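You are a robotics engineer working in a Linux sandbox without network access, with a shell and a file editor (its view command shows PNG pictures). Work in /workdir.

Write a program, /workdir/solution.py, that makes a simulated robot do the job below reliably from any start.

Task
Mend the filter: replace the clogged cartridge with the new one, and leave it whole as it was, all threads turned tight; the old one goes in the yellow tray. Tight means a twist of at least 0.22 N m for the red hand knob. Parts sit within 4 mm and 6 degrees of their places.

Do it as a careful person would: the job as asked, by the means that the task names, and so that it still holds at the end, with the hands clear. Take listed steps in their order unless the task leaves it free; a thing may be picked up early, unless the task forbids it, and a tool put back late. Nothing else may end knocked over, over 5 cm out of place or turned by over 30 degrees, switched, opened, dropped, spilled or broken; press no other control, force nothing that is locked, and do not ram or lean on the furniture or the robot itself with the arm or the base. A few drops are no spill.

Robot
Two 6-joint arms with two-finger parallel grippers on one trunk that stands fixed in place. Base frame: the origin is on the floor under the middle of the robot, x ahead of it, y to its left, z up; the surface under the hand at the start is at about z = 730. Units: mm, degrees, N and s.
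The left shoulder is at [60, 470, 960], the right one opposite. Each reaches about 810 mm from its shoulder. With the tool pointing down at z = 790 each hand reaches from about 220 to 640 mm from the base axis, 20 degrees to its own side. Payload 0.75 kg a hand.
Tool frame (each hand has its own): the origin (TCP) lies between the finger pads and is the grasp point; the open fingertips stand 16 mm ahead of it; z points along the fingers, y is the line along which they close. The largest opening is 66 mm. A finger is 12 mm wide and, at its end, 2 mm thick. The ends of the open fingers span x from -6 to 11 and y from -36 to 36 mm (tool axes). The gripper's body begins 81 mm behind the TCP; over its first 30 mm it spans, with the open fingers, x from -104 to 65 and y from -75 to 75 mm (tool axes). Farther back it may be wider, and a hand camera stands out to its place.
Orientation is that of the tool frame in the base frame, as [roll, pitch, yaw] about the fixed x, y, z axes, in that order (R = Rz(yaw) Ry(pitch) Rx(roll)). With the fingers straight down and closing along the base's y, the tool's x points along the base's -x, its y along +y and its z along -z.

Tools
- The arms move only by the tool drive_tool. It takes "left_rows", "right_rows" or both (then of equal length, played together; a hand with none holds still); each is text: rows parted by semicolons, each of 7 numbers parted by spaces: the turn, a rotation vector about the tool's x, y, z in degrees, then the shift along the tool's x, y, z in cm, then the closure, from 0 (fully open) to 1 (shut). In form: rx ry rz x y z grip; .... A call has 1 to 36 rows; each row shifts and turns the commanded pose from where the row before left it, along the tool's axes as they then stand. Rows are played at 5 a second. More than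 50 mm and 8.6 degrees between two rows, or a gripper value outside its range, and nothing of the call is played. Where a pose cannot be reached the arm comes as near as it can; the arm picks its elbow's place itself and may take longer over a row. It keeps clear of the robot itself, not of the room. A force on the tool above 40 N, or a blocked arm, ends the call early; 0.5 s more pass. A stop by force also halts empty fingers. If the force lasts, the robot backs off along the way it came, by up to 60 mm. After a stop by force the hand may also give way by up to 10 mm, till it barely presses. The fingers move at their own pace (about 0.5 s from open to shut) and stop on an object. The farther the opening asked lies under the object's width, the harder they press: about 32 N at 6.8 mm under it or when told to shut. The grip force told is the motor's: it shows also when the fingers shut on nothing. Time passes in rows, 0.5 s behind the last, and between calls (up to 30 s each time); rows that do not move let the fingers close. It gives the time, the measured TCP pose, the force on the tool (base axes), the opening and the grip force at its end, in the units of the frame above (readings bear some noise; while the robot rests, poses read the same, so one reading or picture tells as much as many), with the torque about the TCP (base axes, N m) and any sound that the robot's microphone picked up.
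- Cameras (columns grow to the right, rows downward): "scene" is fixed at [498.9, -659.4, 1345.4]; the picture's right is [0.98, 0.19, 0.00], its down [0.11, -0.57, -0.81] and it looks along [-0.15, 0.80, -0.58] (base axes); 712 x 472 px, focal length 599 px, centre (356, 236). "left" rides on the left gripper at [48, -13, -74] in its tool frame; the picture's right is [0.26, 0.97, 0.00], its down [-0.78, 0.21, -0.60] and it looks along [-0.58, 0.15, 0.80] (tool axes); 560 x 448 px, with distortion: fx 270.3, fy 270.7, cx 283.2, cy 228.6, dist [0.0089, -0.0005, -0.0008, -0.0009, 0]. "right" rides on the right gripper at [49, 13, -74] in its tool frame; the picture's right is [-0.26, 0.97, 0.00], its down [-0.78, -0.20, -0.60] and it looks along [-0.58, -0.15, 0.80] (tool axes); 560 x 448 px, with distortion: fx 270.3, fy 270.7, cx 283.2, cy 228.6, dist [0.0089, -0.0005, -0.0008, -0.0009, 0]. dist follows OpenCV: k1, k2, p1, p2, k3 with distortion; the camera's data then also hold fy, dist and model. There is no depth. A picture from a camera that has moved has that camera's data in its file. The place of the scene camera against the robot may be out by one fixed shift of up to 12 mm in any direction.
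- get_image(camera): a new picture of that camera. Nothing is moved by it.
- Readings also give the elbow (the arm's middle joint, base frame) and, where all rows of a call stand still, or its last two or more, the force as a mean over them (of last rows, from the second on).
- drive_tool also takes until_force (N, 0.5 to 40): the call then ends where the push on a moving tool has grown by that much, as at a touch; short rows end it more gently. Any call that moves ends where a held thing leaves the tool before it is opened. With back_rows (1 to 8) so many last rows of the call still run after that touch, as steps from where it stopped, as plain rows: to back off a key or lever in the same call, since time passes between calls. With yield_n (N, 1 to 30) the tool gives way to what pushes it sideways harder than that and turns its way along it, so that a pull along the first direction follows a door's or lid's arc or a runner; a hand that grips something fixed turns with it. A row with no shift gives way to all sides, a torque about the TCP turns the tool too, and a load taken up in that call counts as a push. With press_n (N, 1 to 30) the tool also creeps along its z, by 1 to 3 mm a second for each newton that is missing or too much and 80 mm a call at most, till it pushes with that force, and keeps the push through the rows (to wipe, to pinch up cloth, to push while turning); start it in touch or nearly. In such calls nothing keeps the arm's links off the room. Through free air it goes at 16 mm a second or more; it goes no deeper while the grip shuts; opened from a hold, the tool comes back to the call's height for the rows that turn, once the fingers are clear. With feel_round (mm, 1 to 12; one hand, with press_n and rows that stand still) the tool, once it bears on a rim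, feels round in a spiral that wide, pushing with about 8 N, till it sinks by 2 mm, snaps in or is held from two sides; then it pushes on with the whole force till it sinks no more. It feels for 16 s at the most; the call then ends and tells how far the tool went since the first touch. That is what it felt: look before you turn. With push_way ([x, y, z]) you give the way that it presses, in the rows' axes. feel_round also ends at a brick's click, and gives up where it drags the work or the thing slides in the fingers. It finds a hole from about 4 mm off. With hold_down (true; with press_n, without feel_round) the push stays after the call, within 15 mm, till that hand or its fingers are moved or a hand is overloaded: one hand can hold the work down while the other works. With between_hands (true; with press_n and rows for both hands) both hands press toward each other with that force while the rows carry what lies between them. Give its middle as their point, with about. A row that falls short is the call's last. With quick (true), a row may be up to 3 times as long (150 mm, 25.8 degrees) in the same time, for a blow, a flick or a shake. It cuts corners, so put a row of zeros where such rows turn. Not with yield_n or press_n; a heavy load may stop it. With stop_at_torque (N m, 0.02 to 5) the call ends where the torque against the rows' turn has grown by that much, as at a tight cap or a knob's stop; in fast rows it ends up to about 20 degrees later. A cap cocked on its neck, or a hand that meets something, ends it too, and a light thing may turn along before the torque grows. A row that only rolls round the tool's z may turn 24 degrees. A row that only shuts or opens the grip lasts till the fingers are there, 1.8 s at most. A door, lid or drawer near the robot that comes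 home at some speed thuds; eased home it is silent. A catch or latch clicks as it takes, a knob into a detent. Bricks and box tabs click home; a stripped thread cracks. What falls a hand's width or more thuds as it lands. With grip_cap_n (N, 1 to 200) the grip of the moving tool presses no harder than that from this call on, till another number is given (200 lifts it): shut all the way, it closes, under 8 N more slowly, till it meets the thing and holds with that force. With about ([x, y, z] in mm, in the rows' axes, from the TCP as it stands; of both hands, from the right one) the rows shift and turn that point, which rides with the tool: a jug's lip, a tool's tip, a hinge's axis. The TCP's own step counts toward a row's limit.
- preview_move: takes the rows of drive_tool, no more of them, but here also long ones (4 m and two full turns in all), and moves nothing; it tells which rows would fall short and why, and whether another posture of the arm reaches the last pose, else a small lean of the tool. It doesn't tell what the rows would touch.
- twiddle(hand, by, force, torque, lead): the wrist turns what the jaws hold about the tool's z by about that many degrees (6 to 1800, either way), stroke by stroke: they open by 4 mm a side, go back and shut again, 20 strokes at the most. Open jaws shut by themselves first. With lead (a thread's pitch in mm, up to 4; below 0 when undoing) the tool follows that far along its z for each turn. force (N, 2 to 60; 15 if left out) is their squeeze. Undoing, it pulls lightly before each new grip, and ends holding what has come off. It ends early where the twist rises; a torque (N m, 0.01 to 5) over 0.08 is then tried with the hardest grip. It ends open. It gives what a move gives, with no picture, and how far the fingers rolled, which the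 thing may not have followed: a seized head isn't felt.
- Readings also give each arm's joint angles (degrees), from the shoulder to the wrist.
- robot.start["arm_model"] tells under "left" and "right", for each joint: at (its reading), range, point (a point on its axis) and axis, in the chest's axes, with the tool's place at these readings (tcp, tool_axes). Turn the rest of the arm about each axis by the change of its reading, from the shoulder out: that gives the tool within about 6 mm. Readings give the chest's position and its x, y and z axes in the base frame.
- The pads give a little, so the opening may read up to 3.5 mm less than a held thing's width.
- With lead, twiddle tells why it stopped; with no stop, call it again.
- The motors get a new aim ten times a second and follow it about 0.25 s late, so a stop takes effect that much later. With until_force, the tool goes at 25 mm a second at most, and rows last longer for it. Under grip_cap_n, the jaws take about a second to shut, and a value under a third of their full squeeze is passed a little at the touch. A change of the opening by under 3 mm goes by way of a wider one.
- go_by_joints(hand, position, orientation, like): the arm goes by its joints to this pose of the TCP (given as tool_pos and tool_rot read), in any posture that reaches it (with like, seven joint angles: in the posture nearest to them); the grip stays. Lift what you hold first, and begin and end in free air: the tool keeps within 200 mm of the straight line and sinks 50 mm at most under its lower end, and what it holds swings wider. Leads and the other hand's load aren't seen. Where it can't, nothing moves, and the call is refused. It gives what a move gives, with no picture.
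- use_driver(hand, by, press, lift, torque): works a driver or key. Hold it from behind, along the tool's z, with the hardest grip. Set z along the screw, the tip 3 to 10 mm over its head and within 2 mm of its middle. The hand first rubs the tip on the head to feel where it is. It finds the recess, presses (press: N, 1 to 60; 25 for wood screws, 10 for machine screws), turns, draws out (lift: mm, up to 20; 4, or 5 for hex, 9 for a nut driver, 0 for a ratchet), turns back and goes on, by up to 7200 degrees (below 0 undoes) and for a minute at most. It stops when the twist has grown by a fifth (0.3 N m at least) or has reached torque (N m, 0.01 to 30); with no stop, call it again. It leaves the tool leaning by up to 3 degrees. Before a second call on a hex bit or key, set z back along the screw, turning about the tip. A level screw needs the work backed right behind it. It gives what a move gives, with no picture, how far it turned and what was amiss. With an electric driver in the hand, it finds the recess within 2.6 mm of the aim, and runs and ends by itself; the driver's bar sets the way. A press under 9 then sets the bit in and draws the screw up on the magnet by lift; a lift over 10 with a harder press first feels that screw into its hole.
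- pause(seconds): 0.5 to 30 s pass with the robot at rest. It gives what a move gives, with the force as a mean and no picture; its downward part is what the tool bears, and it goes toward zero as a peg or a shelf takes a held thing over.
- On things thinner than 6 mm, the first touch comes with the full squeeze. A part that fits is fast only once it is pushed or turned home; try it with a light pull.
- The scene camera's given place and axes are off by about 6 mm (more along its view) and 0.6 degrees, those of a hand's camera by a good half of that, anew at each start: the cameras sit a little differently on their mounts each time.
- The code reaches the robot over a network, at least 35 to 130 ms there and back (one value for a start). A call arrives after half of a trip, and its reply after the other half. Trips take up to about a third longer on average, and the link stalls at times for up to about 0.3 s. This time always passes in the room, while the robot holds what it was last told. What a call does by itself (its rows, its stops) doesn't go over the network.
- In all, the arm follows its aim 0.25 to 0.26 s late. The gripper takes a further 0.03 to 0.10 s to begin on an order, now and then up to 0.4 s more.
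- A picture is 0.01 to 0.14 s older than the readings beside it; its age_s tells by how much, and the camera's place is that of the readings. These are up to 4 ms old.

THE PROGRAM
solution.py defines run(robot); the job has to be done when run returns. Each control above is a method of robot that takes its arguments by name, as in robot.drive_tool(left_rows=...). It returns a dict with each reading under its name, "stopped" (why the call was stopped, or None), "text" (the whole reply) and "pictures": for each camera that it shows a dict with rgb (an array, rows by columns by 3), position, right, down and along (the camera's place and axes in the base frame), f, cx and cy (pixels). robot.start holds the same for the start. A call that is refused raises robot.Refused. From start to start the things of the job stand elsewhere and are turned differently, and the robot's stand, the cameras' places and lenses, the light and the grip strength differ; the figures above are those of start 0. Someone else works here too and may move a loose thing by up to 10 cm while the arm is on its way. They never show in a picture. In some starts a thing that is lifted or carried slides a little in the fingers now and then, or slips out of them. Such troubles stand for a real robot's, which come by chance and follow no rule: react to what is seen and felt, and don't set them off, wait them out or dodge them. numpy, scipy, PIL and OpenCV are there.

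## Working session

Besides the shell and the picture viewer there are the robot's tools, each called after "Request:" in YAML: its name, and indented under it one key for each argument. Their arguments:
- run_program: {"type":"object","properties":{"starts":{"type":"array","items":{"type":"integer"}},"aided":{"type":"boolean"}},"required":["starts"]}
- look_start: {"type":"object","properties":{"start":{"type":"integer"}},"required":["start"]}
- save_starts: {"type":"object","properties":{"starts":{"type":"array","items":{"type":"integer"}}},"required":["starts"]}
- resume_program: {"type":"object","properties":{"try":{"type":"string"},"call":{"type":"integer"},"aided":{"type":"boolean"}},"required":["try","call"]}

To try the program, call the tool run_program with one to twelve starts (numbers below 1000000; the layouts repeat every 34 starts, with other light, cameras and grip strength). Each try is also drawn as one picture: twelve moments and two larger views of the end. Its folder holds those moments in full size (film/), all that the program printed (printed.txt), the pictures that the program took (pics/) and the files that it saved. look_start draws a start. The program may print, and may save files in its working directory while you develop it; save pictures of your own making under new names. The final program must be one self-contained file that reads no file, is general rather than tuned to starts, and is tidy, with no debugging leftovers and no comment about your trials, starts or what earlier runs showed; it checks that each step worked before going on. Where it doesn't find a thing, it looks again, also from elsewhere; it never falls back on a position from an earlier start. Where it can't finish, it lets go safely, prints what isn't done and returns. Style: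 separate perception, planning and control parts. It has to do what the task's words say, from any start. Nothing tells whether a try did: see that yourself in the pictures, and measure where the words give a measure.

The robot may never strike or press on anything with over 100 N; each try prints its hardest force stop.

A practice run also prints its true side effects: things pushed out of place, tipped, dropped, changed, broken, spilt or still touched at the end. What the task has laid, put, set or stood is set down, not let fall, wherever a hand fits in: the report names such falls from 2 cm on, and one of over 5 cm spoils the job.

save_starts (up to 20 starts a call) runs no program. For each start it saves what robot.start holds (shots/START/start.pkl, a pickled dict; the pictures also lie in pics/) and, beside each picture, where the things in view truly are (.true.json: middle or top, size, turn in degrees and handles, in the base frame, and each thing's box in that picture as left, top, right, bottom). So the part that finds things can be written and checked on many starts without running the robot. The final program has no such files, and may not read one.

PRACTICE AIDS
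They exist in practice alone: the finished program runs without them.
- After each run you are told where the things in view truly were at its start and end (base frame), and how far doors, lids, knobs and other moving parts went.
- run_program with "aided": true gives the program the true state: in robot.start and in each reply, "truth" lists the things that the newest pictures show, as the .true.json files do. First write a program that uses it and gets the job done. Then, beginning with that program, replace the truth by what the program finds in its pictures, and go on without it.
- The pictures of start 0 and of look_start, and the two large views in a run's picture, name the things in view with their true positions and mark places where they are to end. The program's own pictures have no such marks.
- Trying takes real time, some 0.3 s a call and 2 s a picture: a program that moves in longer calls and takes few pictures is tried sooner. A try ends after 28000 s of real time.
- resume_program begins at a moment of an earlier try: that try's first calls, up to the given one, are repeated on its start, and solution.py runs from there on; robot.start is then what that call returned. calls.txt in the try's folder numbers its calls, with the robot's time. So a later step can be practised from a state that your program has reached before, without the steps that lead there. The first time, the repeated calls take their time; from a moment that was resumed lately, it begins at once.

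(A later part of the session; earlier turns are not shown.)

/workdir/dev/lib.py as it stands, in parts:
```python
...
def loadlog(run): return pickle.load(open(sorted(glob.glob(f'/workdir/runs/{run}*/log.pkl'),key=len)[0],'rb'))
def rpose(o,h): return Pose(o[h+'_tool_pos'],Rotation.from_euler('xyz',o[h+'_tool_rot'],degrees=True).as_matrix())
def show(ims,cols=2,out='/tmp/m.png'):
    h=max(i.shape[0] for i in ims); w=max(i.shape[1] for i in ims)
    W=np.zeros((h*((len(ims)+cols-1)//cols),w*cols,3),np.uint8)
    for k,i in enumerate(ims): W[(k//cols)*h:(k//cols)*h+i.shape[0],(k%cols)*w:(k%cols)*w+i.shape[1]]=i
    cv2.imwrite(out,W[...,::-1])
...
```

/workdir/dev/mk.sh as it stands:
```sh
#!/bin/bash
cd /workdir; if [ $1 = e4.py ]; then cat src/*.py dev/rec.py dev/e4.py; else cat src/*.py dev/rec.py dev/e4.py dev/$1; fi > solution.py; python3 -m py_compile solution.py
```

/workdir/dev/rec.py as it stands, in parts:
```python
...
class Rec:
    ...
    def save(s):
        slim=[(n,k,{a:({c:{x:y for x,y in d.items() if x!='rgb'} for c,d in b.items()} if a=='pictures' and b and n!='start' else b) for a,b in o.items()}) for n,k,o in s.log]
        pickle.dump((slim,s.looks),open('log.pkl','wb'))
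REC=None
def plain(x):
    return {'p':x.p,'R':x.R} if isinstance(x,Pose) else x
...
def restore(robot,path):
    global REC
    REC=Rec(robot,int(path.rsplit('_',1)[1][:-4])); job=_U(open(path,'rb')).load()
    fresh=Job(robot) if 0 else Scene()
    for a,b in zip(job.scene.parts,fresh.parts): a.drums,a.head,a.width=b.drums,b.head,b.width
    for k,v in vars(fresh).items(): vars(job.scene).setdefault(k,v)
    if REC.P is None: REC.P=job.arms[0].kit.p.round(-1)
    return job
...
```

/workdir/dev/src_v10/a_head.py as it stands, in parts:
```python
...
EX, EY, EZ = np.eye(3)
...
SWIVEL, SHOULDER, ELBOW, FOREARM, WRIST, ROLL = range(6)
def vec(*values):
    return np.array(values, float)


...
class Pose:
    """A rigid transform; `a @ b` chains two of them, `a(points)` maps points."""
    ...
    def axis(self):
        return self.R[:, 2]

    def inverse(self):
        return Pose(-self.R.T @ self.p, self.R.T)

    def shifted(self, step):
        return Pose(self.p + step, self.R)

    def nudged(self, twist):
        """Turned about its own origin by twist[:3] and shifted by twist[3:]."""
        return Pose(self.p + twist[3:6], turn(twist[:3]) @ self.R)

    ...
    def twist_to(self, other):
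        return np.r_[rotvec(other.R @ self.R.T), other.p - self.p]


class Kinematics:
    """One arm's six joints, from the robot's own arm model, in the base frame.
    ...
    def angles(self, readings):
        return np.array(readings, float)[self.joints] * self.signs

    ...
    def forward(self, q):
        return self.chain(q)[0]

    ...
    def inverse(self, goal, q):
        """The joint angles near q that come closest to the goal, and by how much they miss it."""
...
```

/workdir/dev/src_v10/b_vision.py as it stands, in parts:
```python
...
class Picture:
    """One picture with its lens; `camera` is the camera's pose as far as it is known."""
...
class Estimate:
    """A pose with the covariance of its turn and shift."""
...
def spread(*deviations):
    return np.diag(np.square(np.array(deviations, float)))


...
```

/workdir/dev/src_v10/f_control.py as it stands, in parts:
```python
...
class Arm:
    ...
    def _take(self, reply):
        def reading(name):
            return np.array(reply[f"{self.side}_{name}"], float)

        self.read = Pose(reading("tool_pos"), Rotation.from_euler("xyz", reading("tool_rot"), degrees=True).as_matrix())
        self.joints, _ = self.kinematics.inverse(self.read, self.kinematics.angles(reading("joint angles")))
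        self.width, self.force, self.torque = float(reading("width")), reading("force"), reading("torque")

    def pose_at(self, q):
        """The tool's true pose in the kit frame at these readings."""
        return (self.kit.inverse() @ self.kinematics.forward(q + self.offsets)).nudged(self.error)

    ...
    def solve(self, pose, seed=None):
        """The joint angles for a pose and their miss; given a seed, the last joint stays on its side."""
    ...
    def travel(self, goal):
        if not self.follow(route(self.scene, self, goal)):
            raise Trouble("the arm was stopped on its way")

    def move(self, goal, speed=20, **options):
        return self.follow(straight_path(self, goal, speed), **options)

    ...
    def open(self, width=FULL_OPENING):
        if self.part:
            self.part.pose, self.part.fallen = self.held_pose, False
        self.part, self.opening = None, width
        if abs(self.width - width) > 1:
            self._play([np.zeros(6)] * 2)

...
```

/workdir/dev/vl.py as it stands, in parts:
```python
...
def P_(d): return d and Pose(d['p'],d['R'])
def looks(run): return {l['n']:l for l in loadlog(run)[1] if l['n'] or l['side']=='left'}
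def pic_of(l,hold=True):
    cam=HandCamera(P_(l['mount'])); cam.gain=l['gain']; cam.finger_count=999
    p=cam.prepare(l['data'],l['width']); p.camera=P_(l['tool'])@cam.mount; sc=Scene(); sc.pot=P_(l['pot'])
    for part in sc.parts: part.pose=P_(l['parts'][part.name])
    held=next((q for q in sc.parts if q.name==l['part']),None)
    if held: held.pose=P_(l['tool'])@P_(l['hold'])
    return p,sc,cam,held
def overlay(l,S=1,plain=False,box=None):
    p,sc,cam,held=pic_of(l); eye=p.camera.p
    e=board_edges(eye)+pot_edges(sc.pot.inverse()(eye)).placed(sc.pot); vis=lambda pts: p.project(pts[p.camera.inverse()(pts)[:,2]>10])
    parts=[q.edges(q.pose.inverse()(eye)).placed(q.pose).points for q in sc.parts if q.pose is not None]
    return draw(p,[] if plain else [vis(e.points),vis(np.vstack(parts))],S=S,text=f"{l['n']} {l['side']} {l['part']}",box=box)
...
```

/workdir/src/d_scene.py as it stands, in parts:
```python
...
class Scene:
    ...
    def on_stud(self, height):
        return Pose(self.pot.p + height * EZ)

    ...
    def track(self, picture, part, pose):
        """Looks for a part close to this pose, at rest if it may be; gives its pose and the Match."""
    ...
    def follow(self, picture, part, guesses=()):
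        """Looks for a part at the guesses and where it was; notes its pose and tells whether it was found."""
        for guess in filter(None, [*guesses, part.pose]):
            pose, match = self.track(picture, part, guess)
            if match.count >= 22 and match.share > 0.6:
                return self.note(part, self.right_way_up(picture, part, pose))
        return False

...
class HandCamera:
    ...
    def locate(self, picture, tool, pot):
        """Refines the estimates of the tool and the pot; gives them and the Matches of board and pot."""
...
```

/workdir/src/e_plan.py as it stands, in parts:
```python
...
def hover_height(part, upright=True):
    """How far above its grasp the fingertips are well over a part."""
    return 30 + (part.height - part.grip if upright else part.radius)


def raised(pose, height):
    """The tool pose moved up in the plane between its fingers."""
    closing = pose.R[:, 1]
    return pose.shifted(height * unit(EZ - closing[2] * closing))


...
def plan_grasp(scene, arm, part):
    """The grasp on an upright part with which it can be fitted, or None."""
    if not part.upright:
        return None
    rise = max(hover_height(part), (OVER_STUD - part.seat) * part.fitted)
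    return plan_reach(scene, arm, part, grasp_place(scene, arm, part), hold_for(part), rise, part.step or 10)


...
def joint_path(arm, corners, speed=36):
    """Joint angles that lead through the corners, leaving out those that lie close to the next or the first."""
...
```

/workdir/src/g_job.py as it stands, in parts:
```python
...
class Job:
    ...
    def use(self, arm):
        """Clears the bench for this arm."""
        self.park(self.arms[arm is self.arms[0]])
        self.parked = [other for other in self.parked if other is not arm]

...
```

```bash
cd /workdir && cat > /tmp/a.py <<'E'
__name__='x'
exec(open('/workdir/dev/vl.py').read())
log,LL=loadlog('038_start363')
L=looks('038_start363')
st=log[0][2]; K=Kinematics(st,'left')
for i in range(0,24):
    n,k,o=log[i]
    if 'left_joint angles' in o:
        ja=K.angles(o['left_joint angles']); r=rpose(o,'left'); q,m=K.inverse(r,ja)
        print(i,n,'raw',ja,'ik',q,'miss',round(m,2),'read',r.p,np.degrees(r.axis[:2]),'model',K.forward(ja).p)
ims=[]
for n in (6,8,17):
    l=L[n]; p,sc,cam,held=pic_of(l); tool=P_(l['tool'])
    knobpose=sc.on_stud(131); 
    best=None
    for dz in (0,-10,-20,10):
      for dx in (-15,0,15):
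        for dy in (-15,0,15):
          (t,pot),(b,pl)=cam.locate(p,Estimate(tool.shifted((dx,dy,dz)),spread(4,4,4,10,10,10)),Estimate(sc.pot,spread(0.01,0.01,0.5,0.3,0.3,0.01)))
          if best is None or b.count+pl.count>best[0]: best=b.count+pl.count,t,b,pl
    _,t,b,pl=best
    print(n,'was',tool.p,np.degrees(tool.axis[:2]),'now',t.pose.p,np.degrees(t.pose.axis[:2]),tool.twist_to(t.pose),b.count,b.tried,pl.count,pl.tried,np.sqrt(np.diag(t.covariance)))
    p.camera=t.pose@cam.mount
    pose,m=sc.track(p,sc.knob,knobpose); print('  knob',pose.p,m.count,m.tried)
    l2=dict(l,tool={'p':t.pose.p,'R':t.pose.R}); ims.append(overlay(l2,0.9))
print(L[6]['mount'], L[0]['mount'])
show(ims,3)
E
python3 /tmp/a.py
```

```text
0 start raw [40.3  6.  84.1  0.  90.4 40.2] ik [40.32  5.93 84.18 -0.08 90.42 40.28] miss 0.0 read [ 356.5  219.  1052. ] [-0.3  0.4] model [ 356.76  218.6  1051.9 ]
1 drive_tool raw [ 10.6 -20.  114.2  -0.7  88.5  39.5] ik [ 10.63 -20.   114.24  -0.72  88.5   39.59] miss 0.0 read [ 299.5  427.8 1040.6] [-2.51  1.24] model [ 299.63  427.82 1040.8 ]
2 drive_tool raw [ 10.6 -20.  114.3  -0.7  88.5  39.5] ik [ 10.65 -19.95 114.26  -0.73  88.57  39.61] miss 0.0 read [ 299.2  427.8 1040.3] [-2.65  1.28] model [ 299.25  427.9  1040.3 ]
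4 drive_tool raw [ 10.6 -20.  114.3  -0.7  88.5  39.5] ik [ 10.63 -19.97 114.3   -0.73  88.55  39.59] miss 0.0 read [ 299.1  427.9 1040.2] [-2.65  1.28] model [ 299.25  427.9  1040.3 ]
5 drive_tool raw [ 45.4  61.7  18.   -1.7 102.4   9.3] ik [ 45.37  61.83  17.69  -1.61 102.52   9.37] miss 0.0 read [471.9  60.8 904.2] [-0.28  2.53] model [471.7   60.93 903.95]
7 drive_tool raw [45.4 57.6 31.4 -1.  92.9  9.3] ik [45.43 57.52 31.65 -1.   92.76  9.33] miss 0.0 read [468.5  60.5 875.6] [-0.61  2.05] model [468.88  60.51 876.14]
9 drive_tool raw [45.2 59.  29.2 -0.7 93.   8.8] ik [45.21 58.96 29.29 -0.73 92.92  8.73] miss 0.0 read [473.1  57.7 873.2] [-0.27  1.32] model [473.05  57.68 873.25]
10 drive_tool raw [45.  59.  29.3 -0.5 92.6  8.9] ik [45.01 59.08 29.14 -0.46 92.71  8.85] miss 0.0 read [474.6  57.7 872.7] [-0.29  0.96] model [474.75  57.89 872.7 ]
11 drive_tool raw [45.  58.2 31.3 -0.8 91.7  9.1] ik [44.98 58.29 31.18 -0.72 91.71  9.12] miss 0.0 read [473.9  60.1 870.2] [-0.28  1.31] model [473.79  60.32 870.46]
12 drive_tool raw [45.  58.  31.7 -0.7 92.   9.1] ik [44.99 57.98 31.74 -0.74 91.96  9.12] miss 0.0 read [472.2  61.7 870.4] [-0.63  1.69] model [472.05  61.57 870.45]
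13 drive_tool raw [44.8 57.3 31.9 -0.3 91.9  8.9] ik [44.83 57.33 31.9  -0.33 91.88  8.97] miss 0.0 read [472.9  61.4 876.2] [-0.52  0.99] model [473.    61.51 876.49]
14 drive_tool raw [44.9 57.5 31.5 -0.4 92.2  9.1] ik [44.96 57.51 31.5  -0.41 92.23  9.2 ] miss 0.0 read [472.1  60.7 876.5] [-0.54  1.13] model [472.55  61.02 876.55]
15 drive_tool raw [45.  57.7 30.8 -0.4 92.7  9.2] ik [45.01 57.72 30.71 -0.41 92.8   9.24] miss 0.0 read [472.   60.1 878.4] [-0.54  1.13] model [472.07  60.07 878.17]
16 drive_tool raw [  44.9   57.3   31.7   -0.6   92.1 -134.5] ik [  44.96   57.35   31.54   -0.59   92.22 -134.51] miss 0.0 read [472.4  61.2 877.9] [-0.41  1.2 ] model [472.79  61.67 877.55]
18 drive_tool raw [  45.2   54.8   34.2   -1.1   89.2 -134.7] ik [  45.2    54.98   33.87   -1.11   89.37 -134.65] miss 0.0 read [475.6  57.  889.9] [ 2.   -0.49] model [475.37  57.23 889.94]
19 drive_tool raw [  44.9   53.9   35.2   -0.7   88.5 -134.5] ik [  44.94   53.93   35.08   -0.77   88.55 -134.42] miss 0.0 read [476.6  58.1 894.1] [ 2.21 -1.17] model [476.62  58.35 893.84]
20 drive_tool raw [  44.9   53.8   35.3   -0.9   88.4 -134.3] ik [  44.94   53.84   35.31   -0.91   88.43 -134.32] miss 0.0 read [476.8  58.6 893.9] [ 2.31 -1.07] model [477.2   58.75 894.35]
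21 drive_tool raw [ 45.   53.8  35.1  -1.2  87.7 164.4] ik [ 45.03  53.83  35.03  -1.14  87.76 164.45] miss 0.0 read [479.1  56.3 895.6] [ 3.16 -1.54] model [479.51  56.67 895.58]
22 drive_tool raw [ 45.   53.8  35.   -1.1  87.9 164.8] ik [ 45.03  53.9   34.89  -1.11  88.06 164.74] miss 0.0 read [478.6  56.7 895.6] [ 2.99 -1.4 ] model [479.01  56.68 896.07]
23 drive_tool raw [ 44.9  54.6  33.4  -0.8  89.3 164.7] ik [ 44.93  54.58  33.4   -0.8   89.27 164.7 ] miss 0.0 read [478.6  56.7 896.5] [ 2.49 -1.34] model [478.69  56.97 896.25]
6 was [ -0.27  -3.04 919.03] [ 4.77 -3.42] now [ -0.    -1.97 922.12] [ 4.26 -3.7 ] [-0.26  0.5  -0.2   0.27  1.07  3.09] 79 79 14 14 [0.28 0.18 0.24 0.61 0.97 0.77]
  knob [ -0.93   0.02 872.23] 60 60
8 was [ -5.08  -2.06 890.03] [ 4.4  -3.93] now [-10.37   5.22 870.38] [ 0.84 -1.13] [  2.82   3.55  -0.37  -5.29   7.28 -19.65] 48 62 37 37 [0.26 0.19 0.27 0.5  0.72 0.7 ]
  knob [ -0.97   0.36 873.01] 57 60
17 was [ -1.12  -1.34 892.53] [ 4.63 -4.76] now [ -0.54   6.27 871.6 ] [-0.01 -3.51] [  1.24   4.69   0.36   0.58   7.61 -20.93] 27 27 12 14 [0.48 0.97 0.54 2.26 1.79 3.77]
  knob [  3.81   3.06 867.4 ] 51 52
{'p': array([ 46.48, -12.15, -70.95]), 'R': array([[ 0.26, -0.78, -0.58],
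       [ 0.97,  0.21,  0.15],
       [ 0.  , -0.6 ,  0.8 ]])} {'p': array([ 46.49, -12.19, -70.93]), 'R': array([[ 0.26, -0.77, -0.58],
       [ 0.97,  0.21,  0.15],
       [ 0.  , -0.6 ,  0.8 ]])}
```

View /tmp/m.png

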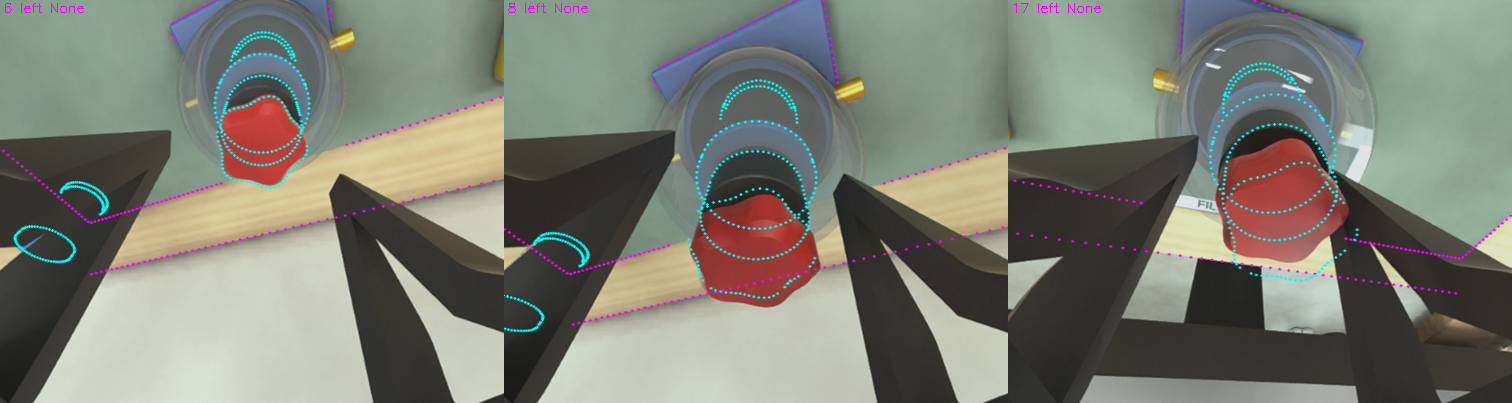

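```bash
cd /workdir && cat > /tmp/a.py <<'E'
__name__='x'
exec(open('/workdir/dev/vl.py').read())
log,LL=loadlog('038_start363')
L=looks('038_start363')
st=log[0][2]; K=Kinematics(st,'left')
m0=rpose(st,'left').inverse()@Picture(st['pictures']['left']).told
for n in (6,8,17,28):
    l=L[n]; told=Picture(l['data']).told@m0.inverse(); print(n,P_(l['read']).twist_to(told),l['data'].get('age_s'))
print(log[6][2].keys()); print(log[6][2]['text'])
print(log[5][1]); print(log[5][2]['text'])
print(log[7][1]); print(log[7][2]['text'])
print(st['arm_model']['left']['range'])
E
python3 /tmp/a.py; cat runs/038_start363/printed.txt | head -30
```

```text
6 [-0.04 -0.2  -0.    0.27 -0.18  0.6 ] 0.042
8 [ 0.01 -0.09 -0.02  0.15 -0.69 -0.57] 0.051
17 [-0.3  -0.08 -0.06 -0.5  -0.97 -0.36] 0.05
28 [-0.22  0.07 -0.   -1.32 -0.41  0.13] 0.053
dict_keys(['stopped', 'text', 'taken', 'pictures'])
taken
{'left_rows': '-0.1524 0.1125 2.5165 -0.8416 -1.1919 -0.3046 0.0000; 0.0543 -0.2385 4.5661 -1.5555 -2.8078 -0.8523 0.0000; 0.0210 -0.2567 4.5674 -1.5916 -2.8512 -0.5658 0.0000; -0.0376 -0.2910 4.5662 -1.6175 -2.8698 -0.2798 0.0000; 0.0160 -0.2520 4.5669 -1.5987 -2.9120 0.0020 0.0000; -0.0447 -0.2823 4.5639 -1.5874 -2.9023 0.2804 0.0000; 0.0119 -0.2480 4.5664 -1.5327 -2.9217 0.5489 0.0000; -0.0507 -0.2742 4.5615 -1.4824 -2.8900 0.8088 0.0000; 0.0083 -0.2447 4.5659 -1.3916 -2.8929 1.0535 0.0000; -0.0558 -0.2666 4.5590 -1.3029 -2.8462 1.2850 0.0000; 0.0052 -0.2421 4.5652 -1.1780 -2.8394 1.4963 0.0000; -0.0600 -0.2596 4.5565 -1.0539 -2.7845 1.6904 0.0000; 0.0025 -0.2404 4.5646 -0.8992 -2.7744 1.8602 0.0000; -0.0635 -0.2535 4.5539 -0.7450 -2.7178 2.0095 0.0000; 0.0002 -0.1080 2.0537 -0.3026 -1.2177 0.9455 0.0000; 0.0000 -0.0479 0.9128 -0.1281 -0.5382 0.4277 0.0000; 0.0000 0.0000 0.0000 0.0000 0.0000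 0.0000 0.0000; 0.0000 0.0000 0.0000 0.0000 0.0000 0.0000 0.0000; 0.3266 -0.7109 -0.1724 -0.0025 -0.0074 -0.8231 0.0000', 'grip_cap_n': 32}
t: 20.6
left_tool_pos: [471.9, 60.8, 904.2]
left_tool_rot: [178.1, -1.7, 144.4]
left_force: [5.8, -6.0, -1.7]
left_torque: [-0.06, -0.11, -0.03]
left_width: 66.0
left_grip_force: 0.1
left_joint angles: [45.4, 61.7, 0.0, 18.0, -1.7, 102.4, 9.3]
left_elbow: [264.8, 262.0, 1049.9]
right_tool_pos: [296.6, -421.1, 1033.1]
right_tool_rot: [178.2, 0.3, -169.1]
right_force: [0.3, 0.3, -1.0]
right_torque: [0.03, -0.05, -0.03]
right_width: 66.0
right_grip_force: 0.1
right_joint angles: [10.3, -22.2, 0.0, 117.5, 1.8, 84.5, -0.9]
right_elbow: [2.9, -479.9, 1260.1]
left joints allow a turn about the tool's z of: [180.0, -160.0]
chest position: [0.1, 0.1, 960.0]
chest axes: [[1.0, 0.0, 0.0], [0.0, 1.0, 0.0], [0.0, 0.0, 1.0]]
{'left_rows': '-0.2357 0.7851 0.2068 -0.1807 -0.2609 1.3361 0.0000; 0.3569 -0.1543 0.3632 -0.0280 0.0067 0.9646 0.0000; 0.3649 -0.1532 0.0652 -0.0058 0.0131 0.9716 0.0000; 0.1662 -0.0685 0.0269 0.0023 0.0086 0.4386 0.0000; 0.0739 -0.0307 0.0082 0.0064 -0.0254 0.1948 0.0000; 0.0000 0.0000 0.0000 0.0000 0.0000 0.0000 0.0000; 0.0000 0.0000 0.0000 0.0000 0.0000 0.0000 0.0000; -0.3219 0.7140 -0.1089 0.0494 0.0302 0.8254 0.0000', 'grip_cap_n': 32}
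t: 23.0
left_tool_pos: [468.5, 60.5, 875.6]
left_tool_rot: [178.7, -1.7, 144.0]
left_force: [-8.9, 8.5, -1.2]
left_torque: [0.04, -0.04, -0.01]
left_width: 66.0
left_grip_force: 0.1
left_joint angles: [45.4, 57.6, 0.0, 31.4, -1.0, 92.9, 9.3]
left_elbow: [260.0, 267.0, 1069.9]
right_tool_pos: [296.6, -421.2, 1033.1]
right_tool_rot: [178.2, 0.3, -169.1]
right_force: [-0.6, 0.5, 0.0]
right_torque: [0.04, -0.02, -0.03]
right_width: 66.0
right_grip_force: 0.0
right_joint angles: [10.2, -22.2, 0.0, 117.5, 1.8, 84.5, -0.9]
right_elbow: [2.9, -479.9, 1260.1]
left joints allow a turn about the tool's z of: [180.0, -160.0]
chest position: [0.1, 0.1, 960.0]
chest axes: [[1.0, 0.0, 0.0], [0.0, 1.0, 0.0], [0.0, 0.0, 1.0]]
[[-175.0, 175.0], [-104.0, 70.0], [0.0, 0.0], [2.0, 178.0], [-175.0, 175.0], [-105.0, 126.0], [-175.0, 175.0]]
24 take off the knob: the knob slipped out of the fingers
59 take off the knob: the knob is not to be seen
94 take off the knob: the knob is not to be seen
129 take off the knob: the knob is not to be seen
164 take off the knob: the knob is not to be seen
Not done: take off the knob
```

```bash
cd /workdir && for r in $(ls runs | grep -E "^0(1[89]|2|3)"); do f=runs/$r/trace.txt; [ -f $f ] || continue; awk -v r=$r '/== take_off knob/{on=1} on&&/ [lr] t[0-9]/{match($0,/q\[[^]]*\]/); q=substr($0,RSTART,RLENGTH)} on&&/  look /{n++; if(n<=2){ split(substr(q,3),a," "); s=s" | el"a[3]" "$4" "$5" "$6" "$7; match($0,/err\[[^]]*\]/); s=s" "substr($0,RSTART,RLENGTH)} } END{ if(s) print r,s}' $f; done | sed 's/  */ /g' | awk '{e=$3; sub("el","",e); if (e+0<36) print}' | cut -c1-200
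```

```text
021_start42 | el22.3 1 b85/86 pl22/31 dq[ err[-0.2 0.1 -0. -5.1 0.2 -0.2] | el35.9 1 b59/59 pl29/31 dq[ err[-0.3 0.2 -0. -4.4 0.1 -0. ]
021_start43 | el23.8 1 b86/86 pl23/24 dq[ err[ 0. -0.6 -0. 7.4 1.5 -2.2] | el37.1 1 b67/67 pl17/17 dq[ err[ 0. -0.5 0. 8.1 1.6 -2.1]
021_start64 | el18.5 1 b80/80 pl24/27 dq[-0. err[-0.1 0.2 0.1 -1.1 2.8 0.4] | el38.3 1 b53/57 pl32/34 dq[-0. err[-0.1 0.3 -0.1 -0.5 2.3 0.6]
027_start111 | el25.1 1 b80/80.0 pl34/34.0 dq[ err[-0.1 -0.3 -0.1 6. 1.5 -0.5] | el35.4 1 b62/62.0 pl31/31.0 dq[ err[-0.1 -0.2 -0. 6.3 1.7 -0.5]
027_start114 | el23.7 1 b88/88.0 pl31/34.0 dq[-0.5 err[ 0.1 0. 0.2 2.4 -5.1 -0.3] | el37.6 1 b68/68.0 pl35/37.0 dq[-0.5 err[ 0. 0.1 0.1 2.8 -4.6 -0.2]
028_start144 | el20. 1 b75/80.0 pl25/31.0 dq[ err[ 0.1 -0.1 0.1 -5.5 0.4 -0.9] | el33.7 1 b59/62.0 pl28/32.0 dq[ err[-0.3 0. -0.1 -5.3 0.7 -0.5]
028_start152 | el25.3 1 b73/73.0 pl25/29.0 dq[-0.1 err[ 0. 0.3 -0.1 -0.8 2.5 0.8] | el37.1 1 b59/59.0 pl26/27.0 dq[-0.1 err[-0.1 0.3 -0.1 -0.1 2.1 1.4]
028_start153 | el24.9 1 b83/84.0 pl26/28.0 dq[-0.8 err[ 0.4 -0.2 0.2 3.6 -4.4 1.3] | el35.2 1 b63/63.0 pl32/32.0 dq[-0.8 err[ 0.3 -0. 0.1 4.1 -4. 1.8]
029_start246 | el22.6 1 b79/79 pl14/20 dq[ err[ 0.3 0.1 0.1 -5.5 0. -0.6] | el35.5 1 b62/62 pl18/21 dq[ err[ 0. 0.1 -0.1 -5.2 0.1 -0.6]
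029_start247 | el22.5 1 b87/87 pl27/27 dq[ err[ 0.1 -0.3 -0. 7.3 1.2 -1. ] | el37.5 1 b62/62 pl23/23 dq[ err[ 0. -0.3 0. 8.1 1.4 -0.8]
038_start348 | el21.6 1 b81/82 pl22/29 dq[ err[ 0. -0.2 -0.1 -5.3 0.8 -0.5] | el36.8 1 b58/58 pl31/32 dq[ err[-0.1 -0.1 -0.2 -5. 0.7 -0.2]
038_start352 | el22.5 1 b86/86 pl24/25 dq[-0.4 err[-0. -0. 0.1 1.5 -4.4 0.3] | el38.5 1 b69/69 pl29/29 dq[-0.5 err[ 0. -0.1 -0. 2.2 -3.9 0.6]
038_start356 | el23.6 1 b83/83 pl23/30 dq[-0.1 err[ 0.1 0.1 -0.2 -1.3 2.1 1.3] | el37.7 1 b64/64 pl26/32 dq[-0. err[ 0.1 0.3 -0.1 1. 1.3 1.6]
038_start357 | el25.4 1 b76/76 pl16/18 dq[-0.7 err[ 0.1 -0.1 0. 4. -4.8 0.6] | el36.3 1 b58/58 pl22/23 dq[-0.8 err[ 0.2 -0.1 0. 4.3 -4.7 0.9]
038_start363 | el17.7 1 b77/77 pl8/14 dq[ err[-2.2 -2.9 0.4 -2.3 -1.4 5.4] | el31.7 0 b0/66 pl0/19 dq[ err[-2.2 -2.9 0.4 -2.3 -1.4 5.4]
```

```bash
cd /workdir && grep "look l" runs/038_start363/trace.txt | cut -c1-120 | head -24; cat > /tmp/a.py <<'E'
__name__='x'
exec(open('/workdir/dev/vl.py').read())
log,LL=loadlog('038_start363')
L=looks('038_start363')
st=log[0][2]; K=Kinematics(st,'left')
kit=Pose((470,50,0))
fixed={6:(6,[-0.26,0.5,-0.2,0.27,1.07,3.09]),8:(8,[2.82,3.55,-0.37,-5.29,7.28,-19.65])}
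for l in LL:
    if l['side']!='left': continue
    t=P_(l['tool']); n=l['n']
    if n in fixed: t=t.nudged(np.array(fixed[n][1]))
    elif not l['located']: continue
    r=P_(l['read']); q,_=K.inverse(r,K.rest); tw=r.twist_to(kit@t)
    print(n,'q',q.round(0),'true-read',tw.round(1))
E
python3 /tmp/a.py
```

```text
0   look l 1 b174/224 pl58/63 dq[ 0.  -1.8  2.5  1.2 -4.6 -0.4] err[ -0.1  -0.1  -0.1 -26.5 -12.4  -0.9] pot[-0.3  0. ] 
6   look l 1 b77/77 pl8/14 dq[ 0.2 -2.8  3.7  1.2 -5.1 -0.2] err[-2.2 -2.9  0.4 -2.3 -1.4  5.4] pot[-0.3 -0.1] y-0.0  
8   look l 0 b0/66 pl0/19 dq[ 0.2 -2.8  3.7  1.2 -5.1 -0.2] err[-2.2 -2.9  0.4 -2.3 -1.4  5.4] pot[-0.3 -0.1] y-0.0  
17   look l 0 b20/51 pl6/13 dq[ 0.2 -2.8  3.7  1.2 -5.1 -0.2] err[-2.2 -2.9  0.4 -2.3 -1.4  5.4] pot[-0.3 -0.1] y-0.0  
28   look l 1 b121/165 pl0/34 dq[ 0.3 -3.2  4.3  0.9 -5.3 -0.1] err[-0.4 -0.  -0.  -2.2  0.6 -5.3] pot[-0.3 -0.1] y-0.0 
30   look l 1 b152/191 pl0/62 dq[ 0.2 -2.9  3.9  1.  -5.2 -0.2] err[-0.3  0.  -0.2  1.1  2.1 -4.4] pot[-0.3 -0.1] y-0.0 
32   look l 1 b55/102 pl0/60 dq[ 0.2 -2.8  3.5  1.1 -4.8 -0.3] err[ 0.7 -0.3  1.   3.5  1.7 -4.1] pot[-0.3 -0.1] y-0.0  
34   look l 1 b161/213 pl0/68 dq[-0.3 -2.2  2.7  1.  -4.4 -0.8] err[-0.5 -0.2 -0.2  0.4 -8.1 -0.2] pot[-0.3 -0.1] y-0.0 
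36   look l 1 b215/234 pl0/66 dq[-0.2 -2.1  2.4  1.1 -4.3 -0.7] err[-0.3 -0.4 -0.1 -4.8 -6.1 -3. ] pot[-0.3 -0.1] y-0.0 
38   look l 1 b34/74 pl0/21 dq[-0.2 -2.1  2.5  1.3 -4.5 -0.7] err[ 1.7 -0.7  2.3 -3.7 -5.6 -2.7] pot[-0.3 -0.1] y-0.0  
40   look l 1 b95/180 pl0/28 dq[-0.1 -1.9  2.2  1.2 -4.4 -0.5] err[ 0.2 -0.1  0.1 -0.2 -2.7  2.9] pot[-0.3 -0.1] y-0.0  
48   look l 0 b25/63 pl0/0 dq[-0.1 -1.9  2.2  1.2 -4.4 -0.5] err[ 0.2 -0.1  0.1 -0.2 -2.7  2.9] pot[-0.3 -0.1] y-0.0  
50   look l 1 b55/98 pl0/0 dq[-0.1 -1.8  2.1  1.2 -4.2 -0.6] err[ 0.1 -0.   0.4 -0.3 -2.5  3. ] pot[-0.3 -0.1] y-0.0  
65   look l 1 b110/180 pl0/58 dq[-0.1 -1.6  1.7  1.1 -4.2 -0.5] err[ 0.1  0.   0.1 -1.9 -3.8 -2.2] pot[-0.3 -0.1] y-0.0 
67   look l 1 b53/102 pl0/64 dq[-0.  -1.5  1.7  1.1 -4.1 -0.5] err[-0.   0.   0.2 -2.9 -3.7 -2.8] pot[-0.3 -0.1] y-0.0  
69   look l 1 b150/226 pl0/68 dq[-0.  -1.5  1.6  1.1 -4.1 -0.5] err[-0.3 -0.3 -0.1 -1.9 -4.2 -1.9] pot[-0.3 -0.1] y-0.0 
71   look l 1 b215/234 pl0/66 dq[-0.  -1.4  1.4  1.2 -4.  -0.5] err[-0.1 -0.6  0.  -6.4 -2.1 -4.4] pot[-0.3 -0.1] y-0.0 
73   look l 1 b35/76 pl0/23 dq[ 0.  -1.4  1.4  1.3 -4.  -0.5] err[ 0.7 -0.6  0.9 -4.8 -1.6 -4. ] pot[-0.3 -0.1] y-0.0  
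75   look l 1 b65/174 pl0/25 dq[ 0.2 -1.5  1.5  1.2 -3.9 -0.4] err[ 0.1 -0.9  0.3  5.8 -2.1 -9.8] pot[-0.3 -0.1] y-0.0  
83   look l 0 b25/63 pl0/0 dq[ 0.2 -1.5  1.5  1.2 -3.9 -0.4] err[ 0.1 -0.9  0.3  5.8 -2.1 -9.8] pot[-0.3 -0.1] y-0.0  
85   look l 1 b43/100 pl0/0 dq[ 0.1 -1.6  1.5  1.3 -3.9 -0.4] err[  0.3  -1.1   0.2   4.1  -2.2 -12.5] pot[-0.3 -0.1] y-
100   look l 1 b119/189 pl0/60 dq[ 0.2 -1.7  1.6  1.3 -4.  -0.4] err[ 0.2 -0.1  0.  -0.9 -1.9 -3.8] pot[-0.3 -0.1] y-0.0
102   look l 1 b53/101 pl0/64 dq[ 0.2 -1.6  1.6  1.3 -4.  -0.3] err[ 0.1 -0.   0.1 -1.9 -1.8 -4.4] pot[-0.3 -0.1] y-0.0 
104   look l 1 b153/229 pl0/68 dq[ 0.2 -1.6  1.5  1.3 -4.  -0.4] err[-0.  -0.3 -0.1 -1.2 -2.6 -2.9] pot[-0.3 -0.1] y-0.0
0 q [40.  6. 84. -0. 90. 40.] true-read [-3.6 -2.3 -0.4 -5.9 -8.7 -1.3]
6 q [ 45.  62.  18.  -2. 103.   9.] true-read [ -6.2  -4.5  -0.5  -1.9 -12.8  17.9]
8 q [45. 58. 32. -1. 93.  9.] true-read [-3.2 -1.5 -0.4 -8.9 -5.3 -5.2]
28 q [ 32.  37.  53.   1.  92. 153.] true-read [-3.5 -3.1 -0.2 -5.8 -6.3  1.6]
30 q [ 27.  26.  70.  10.  71. 145.] true-read [-3.  -3.3  0.5 -3.  -2.8  4.1]
32 q [36. 15. 98. -4. 51.  8.] true-read [-2.5 -3.   0.8 -3.8 -2.   2.5]
34 q [ 34. -11. 130.  13.  47. -35.] true-read [-2.8 -3.3  0.8 -1.  -7.4  1.3]
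36 q [ 40.   5.  86.   6.  75. -21.] true-read [-3.5 -2.9  0.  -6.7 -9.4  2.1]
38 q [ 11.   5. 114.   9.  48. -25.] true-read [ 0.4 -4.7  3.1 -4.3 -6.4  2.8]
40 q [ 22. -32. 147.   7.  49. -14.] true-read [-1.9 -3.6  0.7 -0.1 -5.9  2.5]
50 q [ 18. -40. 152. -10.  52.  23.] true-read [-2.2 -3.3 -0.2 -0.5 -8.4  0.7]
65 q [ 40.   1. 120.  -7.  43.  13.] true-read [ -3.2  -2.3  -0.1  -3.7 -10.    2.5]
67 q [ 35.  15. 100.  -3.  49.   6.] true-read [ -3.   -2.7   0.1  -3.2 -10.    3.9]
69 q [ 34. -11. 132.  12.  46. -34.] true-read [-2.8 -3.4  0.8 -0.6 -8.   1.4]
71 q [ 40.   5.  85.   6.  76. -21.] true-read [-3.4 -2.9 -0.  -6.8 -9.1  1.6]
73 q [ 11.   5. 114.   9.  48. -25.] true-read [-0.7 -4.4  1.6 -1.7 -4.9  2. ]
75 q [ 24. -32. 148.   3.  49.  -9.] true-read [-2.3 -4.2  0.5  6.9 -8.  -8.3]
85 q [ 18. -43. 151.  -9.  57.  22.] true-read [ -2.2  -4.5  -0.5   5.6  -9.5 -13. ]
100 q [ 40.  -1. 120.  -6.  47.  13.] true-read [-3.3 -2.4 -0.2 -3.4 -9.5  1.6]
102 q [ 35.  15. 100.  -3.  50.   6.] true-read [-3.1 -2.7 -0.1 -3.1 -9.8  3.8]
104 q [ 34. -10. 131.  12.  46. -34.] true-read [-2.7 -3.3  0.8 -0.6 -7.8  1.3]
106 q [ 40.   4.  86.   6.  75. -21.] true-read [-3.5 -3.  -0.  -6.8 -9.5  1.3]
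108 q [ 11.   4. 114.   9.  48. -25.] true-read [-1.8 -4.2  0.3  0.7 -5.8  1.6]
110 q [ 27. -33. 148.  -0.  49.  -2.] true-read [ -2.6  -4.3   0.2   6.7  -8.7 -12. ]
120 q [ 19. -43. 150.  -9.  58.  22.] true-read [ -2.2  -4.7  -0.6   6.4  -9.7 -15.9]
135 q [ 40.  -2. 119.  -6.  48.  13.] true-read [ -3.5  -2.8  -0.3  -4.2 -10.8  -1. ]
137 q [ 35.  15. 100.  -3.  50.   6.] true-read [ -3.2  -2.9  -0.2  -2.8 -11.4   2. ]
139 q [ 33. -11. 131.  12.  47. -34.] true-read [-2.8 -3.3  0.8 -0.8 -8.1  1. ]
141 q [ 40.   4.  86.   6.  75. -21.] true-read [-3.4 -3.   0.  -7.1 -9.3  1.8]
143 q [ 11.   4. 114.  10.  48. -25.] true-read [-1.8 -4.2  0.3  0.7 -6.4  1.8]
145 q [ 27. -33. 147.  -0.  50.  -2.] true-read [-2.7 -3.2  0.1 -1.1 -7.2  1.2]
155 q [ 19. -40. 152. -10.  53.  23.] true-read [-2.3 -3.4 -0.3 -0.1 -7.6 -0.5]
```

```bash
cd /workdir && cat dev/e4.py dev/e9.py; cat > dev/e11.py <<'E'

def run(robot):
    job=restore(robot,'/workdir/runs/038_start363/ck_3.pkl')
    try:
        arm=job.arms[0]; knob=job.scene.knob
        plan=plan_grasp(job.scene,arm,knob); job.use(arm)
        arm.travel(raised(plan.pose, hover_height(knob)))
        def snap():
            d=arm.robot.get_image(camera='left')['pictures']['left']
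            REC.looks.append(dict(n=REC.n,side='left',data=d,tool=plain(arm.pose),read=plain(arm.read),mount=plain(arm.camera.mount),gain=arm.camera.gain,width=arm.width,part=None,hold=None,pot=plain(arm.scene.pot),parts={p.name:plain(p.pose) for p in arm.scene.parts},q=arm.joints,located=True))
        snap(); arm._take(arm.robot.pause(seconds=2)); snap()
        for dz in (-6,-6,-6,-6,6,6,6,6,4,-28,28):
            arm.move(arm.pose.shifted(dz*EZ)); snap()
    finally: REC.save()
E
dev/mk.sh e11.py
```

```text
_attempt=attempt
def attempt(robot,name,*actions):
    try:
        for action in actions: action()
    except (Trouble,robot.Refused) as e:
        REC.say(f'!!! {name}: {e}'); print(REC.n,f'{name}: {e}'); checkpoint(JOB,'trouble'); return False
    checkpoint(JOB,name); return True
def go(job,first=0,last=99):
    global JOB
    JOB=job; robot=REC; steps=job.steps()
    try:
        for index,(name,step) in list(enumerate(steps))[first:last]:
            if not (attempt(robot,name,step) or any(attempt(robot,name,job.recover,step) for _ in range(RETRIES))):
                job.give_up(); print("Not done:", name); return
        print('DONE')
    except Exception: REC.say(traceback.format_exc()); print(traceback.format_exc()[-600:])
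    finally: REC.save()
def run(robot):
    go(begin(robot))
def run(robot):
    for line in open('/workdir/dev/resume.txt'):
        path,first=line.split()[:2]
        job=restore(robot,'/workdir/runs/'+path)
        d=[norm(a.read.p-vec(*robot.start[a.side+'_tool_pos'])) for a in job.arms]; print(d)
        if min(d)<2.5 and max(d)<25: break
    else: print('no checkpoint fits'); return
    print(path); global JOB; JOB=job
    if 'r' in line.split()[2:]: attempt(REC,'recover',job.recover)
    go(job,int(first),int(line.split()[3]) if len(line.split())>3 else 99)
```

Request:
resume_program:
  try: "038_start363"
  call: 3

```text
start 363: the program ran to its end; ended at 37 s after 27 calls; force stops 0; side effects: none; picture: runs/039_start363/film.png
truly, at the start (base frame, mm): new cartridge middle [534.0, -232.0, 784.0], turned 77.0 degrees; filter hood middle [470.0, 50.0, 834.0], turned -90.0 degrees; red hand knob middle [470.0, 50.0, 885.0], turned -90.0 degrees; clogged cartridge middle [470.0, 50.0, 804.0], turned -90.0 degrees; yellow tray top [470.0, 295.0, 746.0], turned -90.0 degrees; yellow tray middle [470.0, 295.0, 757.0], turned -90.0 degrees; dust filter pot middle [470.0, 50.0, 813.0], turned -90.0 degrees; filter kit board middle [460.0, 50.0, 736.0], turned -90.0 degrees
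truly, at the end (base frame, mm): new cartridge middle [534.0, -232.0, 784.0], turned 76.0 degrees; filter hood middle [470.0, 50.0, 834.0], turned -90.0 degrees; red hand knob middle [470.0, 50.0, 885.0], turned -90.0 degrees; clogged cartridge middle [470.0, 50.0, 804.0], turned -90.0 degrees; yellow tray top [470.0, 295.0, 746.0], turned -90.0 degrees; dust filter pot middle [470.0, 50.0, 813.0], turned -90.0 degrees; filter kit board middle [460.0, 50.0, 736.0], turned -90.0 degrees; yellow tray middle [470.0, 295.0, 757.0], turned -90.0 degrees; pad carton middle [165.0, -580.0, 738.0], turned -86.0 degrees; blue mailer left inner wall middle [165.0, -686.0, 731.0], turned to 0.0 degrees (shut 90.0, open 0.0)
truly, parts that move: blue mailer left inner wall turns from 90 (shut) to 0 (open) degrees: 0 at the start, 0 to 0 on the way, 0 at the end
```

```bash
cd /workdir && cat > /tmp/a.py <<'E'
__name__='x'
exec(open('/workdir/dev/vl.py').read())
log,LL=loadlog('039_start363')
kit=Pose((470,50,0))
for l in LL:
    p,sc,cam,held=pic_of(l); tool=P_(l['tool']); best=None
    for dz in (0,-12,12):
          (t,pot),(b,pl)=cam.locate(p,Estimate(tool.shifted((0,0,dz)),spread(3,3,3,10,10,10)),Estimate(sc.pot,spread(0.01,0.01,0.5,0.3,0.3,0.01)))
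          if best is None or b.count+pl.count>best[0]: best=b.count+pl.count,t,b,pl
    _,t,b,pl=best
    r=P_(l['read']); print(l['n'],'q',l['q'].round(1),'readz',r.p[2].round(1),'true',t.pose.p.round(1),'true-read',r.twist_to(kit@t.pose).round(1),b.count,b.tried,pl.count,pl.tried)
E
python3 /tmp/a.py
```

```text
6 q [ 45.4  61.1  19.1  -1.8 101.6   9.3] readz 904.8 true [ -0.2  -1.9 921. ] true-read [ -6.2  -4.3  -0.6  -2.2 -12.3  16.2] 77 77 12 14
8 q [ 45.4  61.2  19.1  -1.7 101.9   9.4] readz 903.3 true [ -9.    7.3 901.2] true-read [-3.8 -2.  -0.6 -9.8 -3.8 -2.1] 76 76 35 37
10 q [ 45.4  61.4  20.3  -1.5 101.2   9.4] readz 895.3 true [-10.4   7.8 894.1] true-read [ -4.1  -2.1  -0.7 -10.3  -3.2  -1.2] 73 73 36 39
12 q [ 45.4  63.7  16.5  -1.6 102.7   9.3] readz 891.3 true [ -5.9   3.5 894. ] true-read [-4.5 -2.6 -0.6 -7.3 -6.5  2.7] 71 71 29 29
14 q [ 45.4  65.4  14.2  -1.6 103.7   9.4] readz 885.5 true [ -3.8   1.3 881.6] true-read [-3.4 -1.4 -0.7 -5.4 -8.5 -3.9] 67 67 26 27
16 q [ 45.4  67.4  13.2  -1.6 103.9   9.3] readz 870.0 true [ -2.6   0.1 868.6] true-read [ -3.9  -1.9  -0.6  -3.5 -10.4  -1.4] 50 60 16 16
18 q [ 45.4  65.3  15.3  -1.5 103.1   9.5] readz 881.4 true [ -5.6   2.9 871.9] true-read [-2.6 -0.6 -0.7 -6.8 -7.  -9.5] 57 63 30 32
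20 q [ 45.5  63.4  13.2  -1.4 103.7  10.2] readz 910.7 true [ -9.    6.3 869.6] true-read [  2.1   4.2  -1.  -13.5   0.4 -41.1] 59 72 36 36
22 q [ 45.5  66.7  11.2  -1.4 105.8   9.3] readz 887.9 true [  0.9  -4.2 887. ] true-read [ -3.4  -1.6  -0.9   0.9 -14.5  -0.9] 70 70 6 6
24 q [ 45.6  65.2  13.7  -1.6 104.1   9.5] readz 890.4 true [  5.9 -11.1 905.3] true-read [ -5.6  -3.8  -0.8   4.9 -19.7  14.9] 73 73 6 6
26 q [ 45.6  66.6  11.2  -1.6 105.5   9.5] readz 888.7 true [  0.4  -4.4 889.6] true-read [ -3.8  -2.   -0.8  -0.1 -13.6   0.9] 69 69 7 8
28 q [45.5 60.7 26.5 -1.5 94.9  9.4] readz 869.9 true [ -4.7   0.5 869.2] true-read [-3.8 -1.9 -0.5 -6.9 -6.9 -0.7] 47 61 24 24
30 q [ 45.5  63.2  12.8  -1.5 104.5   9.8] readz 915.4 true [ -2.7  -1.9 914.4] true-read [-3.4 -1.6 -0.8 -5.4 -8.7 -1. ] 77 77 21 22
```

```bash
cd /workdir && cat > dev/e11.py <<'E'

def run(robot):
    job=restore(robot,'/workdir/runs/038_start363/ck_3.pkl')
    try:
        arm=job.arms[0]; knob=job.scene.knob
        plan=plan_grasp(job.scene,arm,knob); job.use(arm)
        goal=raised(plan.pose, hover_height(knob)); q0=arm.solve(goal)[0]; print('goal',q0)
        def snap(tag):
            d=arm.robot.get_image(camera='left')['pictures']['left']
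            REC.looks.append(dict(tag=tag,n=REC.n,side='left',data=d,tool=plain(arm.pose),read=plain(arm.read),mount=plain(arm.camera.mount),gain=arm.camera.gain,width=arm.width,part=None,hold=None,pot=plain(arm.scene.pot),parts={p.name:plain(p.pose) for p in arm.scene.parts},q=arm.joints,located=True))
        for k,el in enumerate((32,27,24,21,18,15,12,24)):
            d=el-q0[ELBOW]; q=q0+vec(0,-0.55*d-1,d,0,-0.45*d+1,0)
            if k==0: arm.travel(arm.pose_at(q))
            arm.follow(joint_path(arm,[arm.joints,q]))
            out=[]
            for _ in range(3):
                snap(el); snap(el); o=arm.robot.pause(seconds=0.5); arm._take(o); out.append((o['left_joint angles'][1],o['left_joint angles'][3]))
            print(el,'aim',arm.aim[1:3],out,arm.force)
    finally: REC.save()
E
dev/mk.sh e11.py
```

```text
(no output)
```

Request:
resume_program:
  try: "038_start363"
  call: 3

```text
start 363: the program ran to its end; ended at 59 s after 82 calls; force stops 0; side effects: none; picture: runs/040_start363/film.png
truly, at the start (base frame, mm): new cartridge middle [534.0, -232.0, 784.0], turned 77.0 degrees; filter hood middle [470.0, 50.0, 834.0], turned -90.0 degrees; red hand knob middle [470.0, 50.0, 885.0], turned -90.0 degrees; clogged cartridge middle [470.0, 50.0, 804.0], turned -90.0 degrees; yellow tray top [470.0, 295.0, 746.0], turned -90.0 degrees; yellow tray middle [470.0, 295.0, 757.0], turned -90.0 degrees; dust filter pot middle [470.0, 50.0, 813.0], turned -90.0 degrees; filter kit board middle [460.0, 50.0, 736.0], turned -90.0 degrees
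truly, at the end (base frame, mm): new cartridge middle [534.0, -232.0, 784.0], turned 77.0 degrees; filter hood middle [470.0, 50.0, 834.0], turned -90.0 degrees; red hand knob middle [470.0, 50.0, 885.0], turned -90.0 degrees; clogged cartridge middle [470.0, 50.0, 804.0], turned -90.0 degrees; yellow tray top [470.0, 295.0, 746.0], turned -90.0 degrees; dust filter pot middle [470.0, 50.0, 813.0], turned -90.0 degrees; filter kit board middle [460.0, 50.0, 736.0], turned -90.0 degrees; yellow tray middle [470.0, 295.0, 757.0], turned -90.0 degrees; pad carton middle [165.0, -580.0, 738.0], turned -86.0 degrees; blue mailer left inner wall middle [165.0, -686.0, 731.0], turned to 0.0 degrees (shut 90.0, open 0.0)
truly, parts that move: blue mailer left inner wall turns from 90 (shut) to 0 (open) degrees: 0 at the start, 0 to 0 on the way, 0 at the end
goal [45.  57.1 23.5 -1.2 99.7  9.5]
32 aim [50.6 33.3] [(52.1, 31.8), (52.1, 31.8), (52.1, 31.9)] [ 5.2 -5.6  1.5]
27 aim [53.1 28.3] [(55.0, 25.0), (55.1, 24.9), (55.1, 24.9)] [-1.   2.2 -0.3]
24 aim [54.4 26.6] [(57.2, 21.2), (57.2, 21.3), (57.2, 21.3)] [ 2.1 -2.8  1.8]
21 aim [55.5 24.9] [(58.7, 20.5), (58.7, 20.5), (58.7, 20.5)] [ 1.3 -2.   0.5]
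18 aim [56.7 21.9] [(59.7, 18.9), (59.7, 18.8), (59.7, 18.8)] [ 1.6 -0.9 -1.5]
15 aim [58.  18.6] [(60.9, 12.8), (61.0, 12.7), (60.9, 12.2)] [-1.2  1.9  0.6]
12 aim [59.9 16.9] [(63.8, 12.8), (63.6, 13.5), (63.6, 13.6)] [ 2.4 -2.6 -3. ]
24 aim [52.6 28.1] [(54.1, 26.1), (54.1, 26.1), (54.1, 26.0)] [-4.3  4.7 -2.1]
```

```bash
cd /workdir && cat > /tmp/a.py <<'E'
__name__='x'
exec(open('/workdir/dev/vl.py').read())
log,LL=loadlog('040_start363')
kit=Pose((470,50,0))
st=loadlog('038_start363')[0][0][2]
m0=rpose(st,'left').inverse()@Picture(st['pictures']['left']).told
out={}
for l in LL:
    p,sc,cam,held=pic_of(l); tool=P_(l['tool']); best=None
    for dz in (0,-12,12):
          (t,pot),(b,pl)=cam.locate(p,Estimate(tool.shifted((0,0,dz)),spread(3,3,3,10,10,10)),Estimate(sc.pot,spread(0.01,0.01,0.5,0.3,0.3,0.01)))
          if best is None or b.count+pl.count>best[0]: best=b.count+pl.count,t,b,pl
    _,t,b,pl=best
    told=Picture(l['data']).told@m0.inverse()
    out.setdefault((l['tag'],(l['n']-6)//10),[]).append(f"{t.pose.p[2]:.0f}/{P_(l['read']).p[2]:.0f}/{told.p[2]:.0f}")
for k,v in out.items(): print(k,*v)
E
python3 /tmp/a.py
```

```text
(32, 0) 929/930/930 929/930/930 929/930/930 929/930/930 929/930/930 929/930/930
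(27, 1) 934/935/936 934/935/935 934/935/935 934/935/935 934/936/936 934/936/936
(24, 2) 931/933/933 932/933/933 931/933/933 931/933/933 931/933/933 931/933/933
(21, 3) 919/922/922 920/922/922 920/922/922 920/922/922 920/922/922 920/922/922
(18, 4) 917/919/919 917/919/919 918/920/920 917/920/920 918/920/920 918/920/920
(15, 5) 919/943/943 916/943/943 905/938/938 908/938/938 942/938/939 943/938/940
(12, 6) 916/902/905 916/902/909 909/910/909 909/910/908 907/907/907 907/907/907
(24, 7) 930/936/936 933/936/936 938/938/939 938/938/939 938/939/939 938/939/939
```

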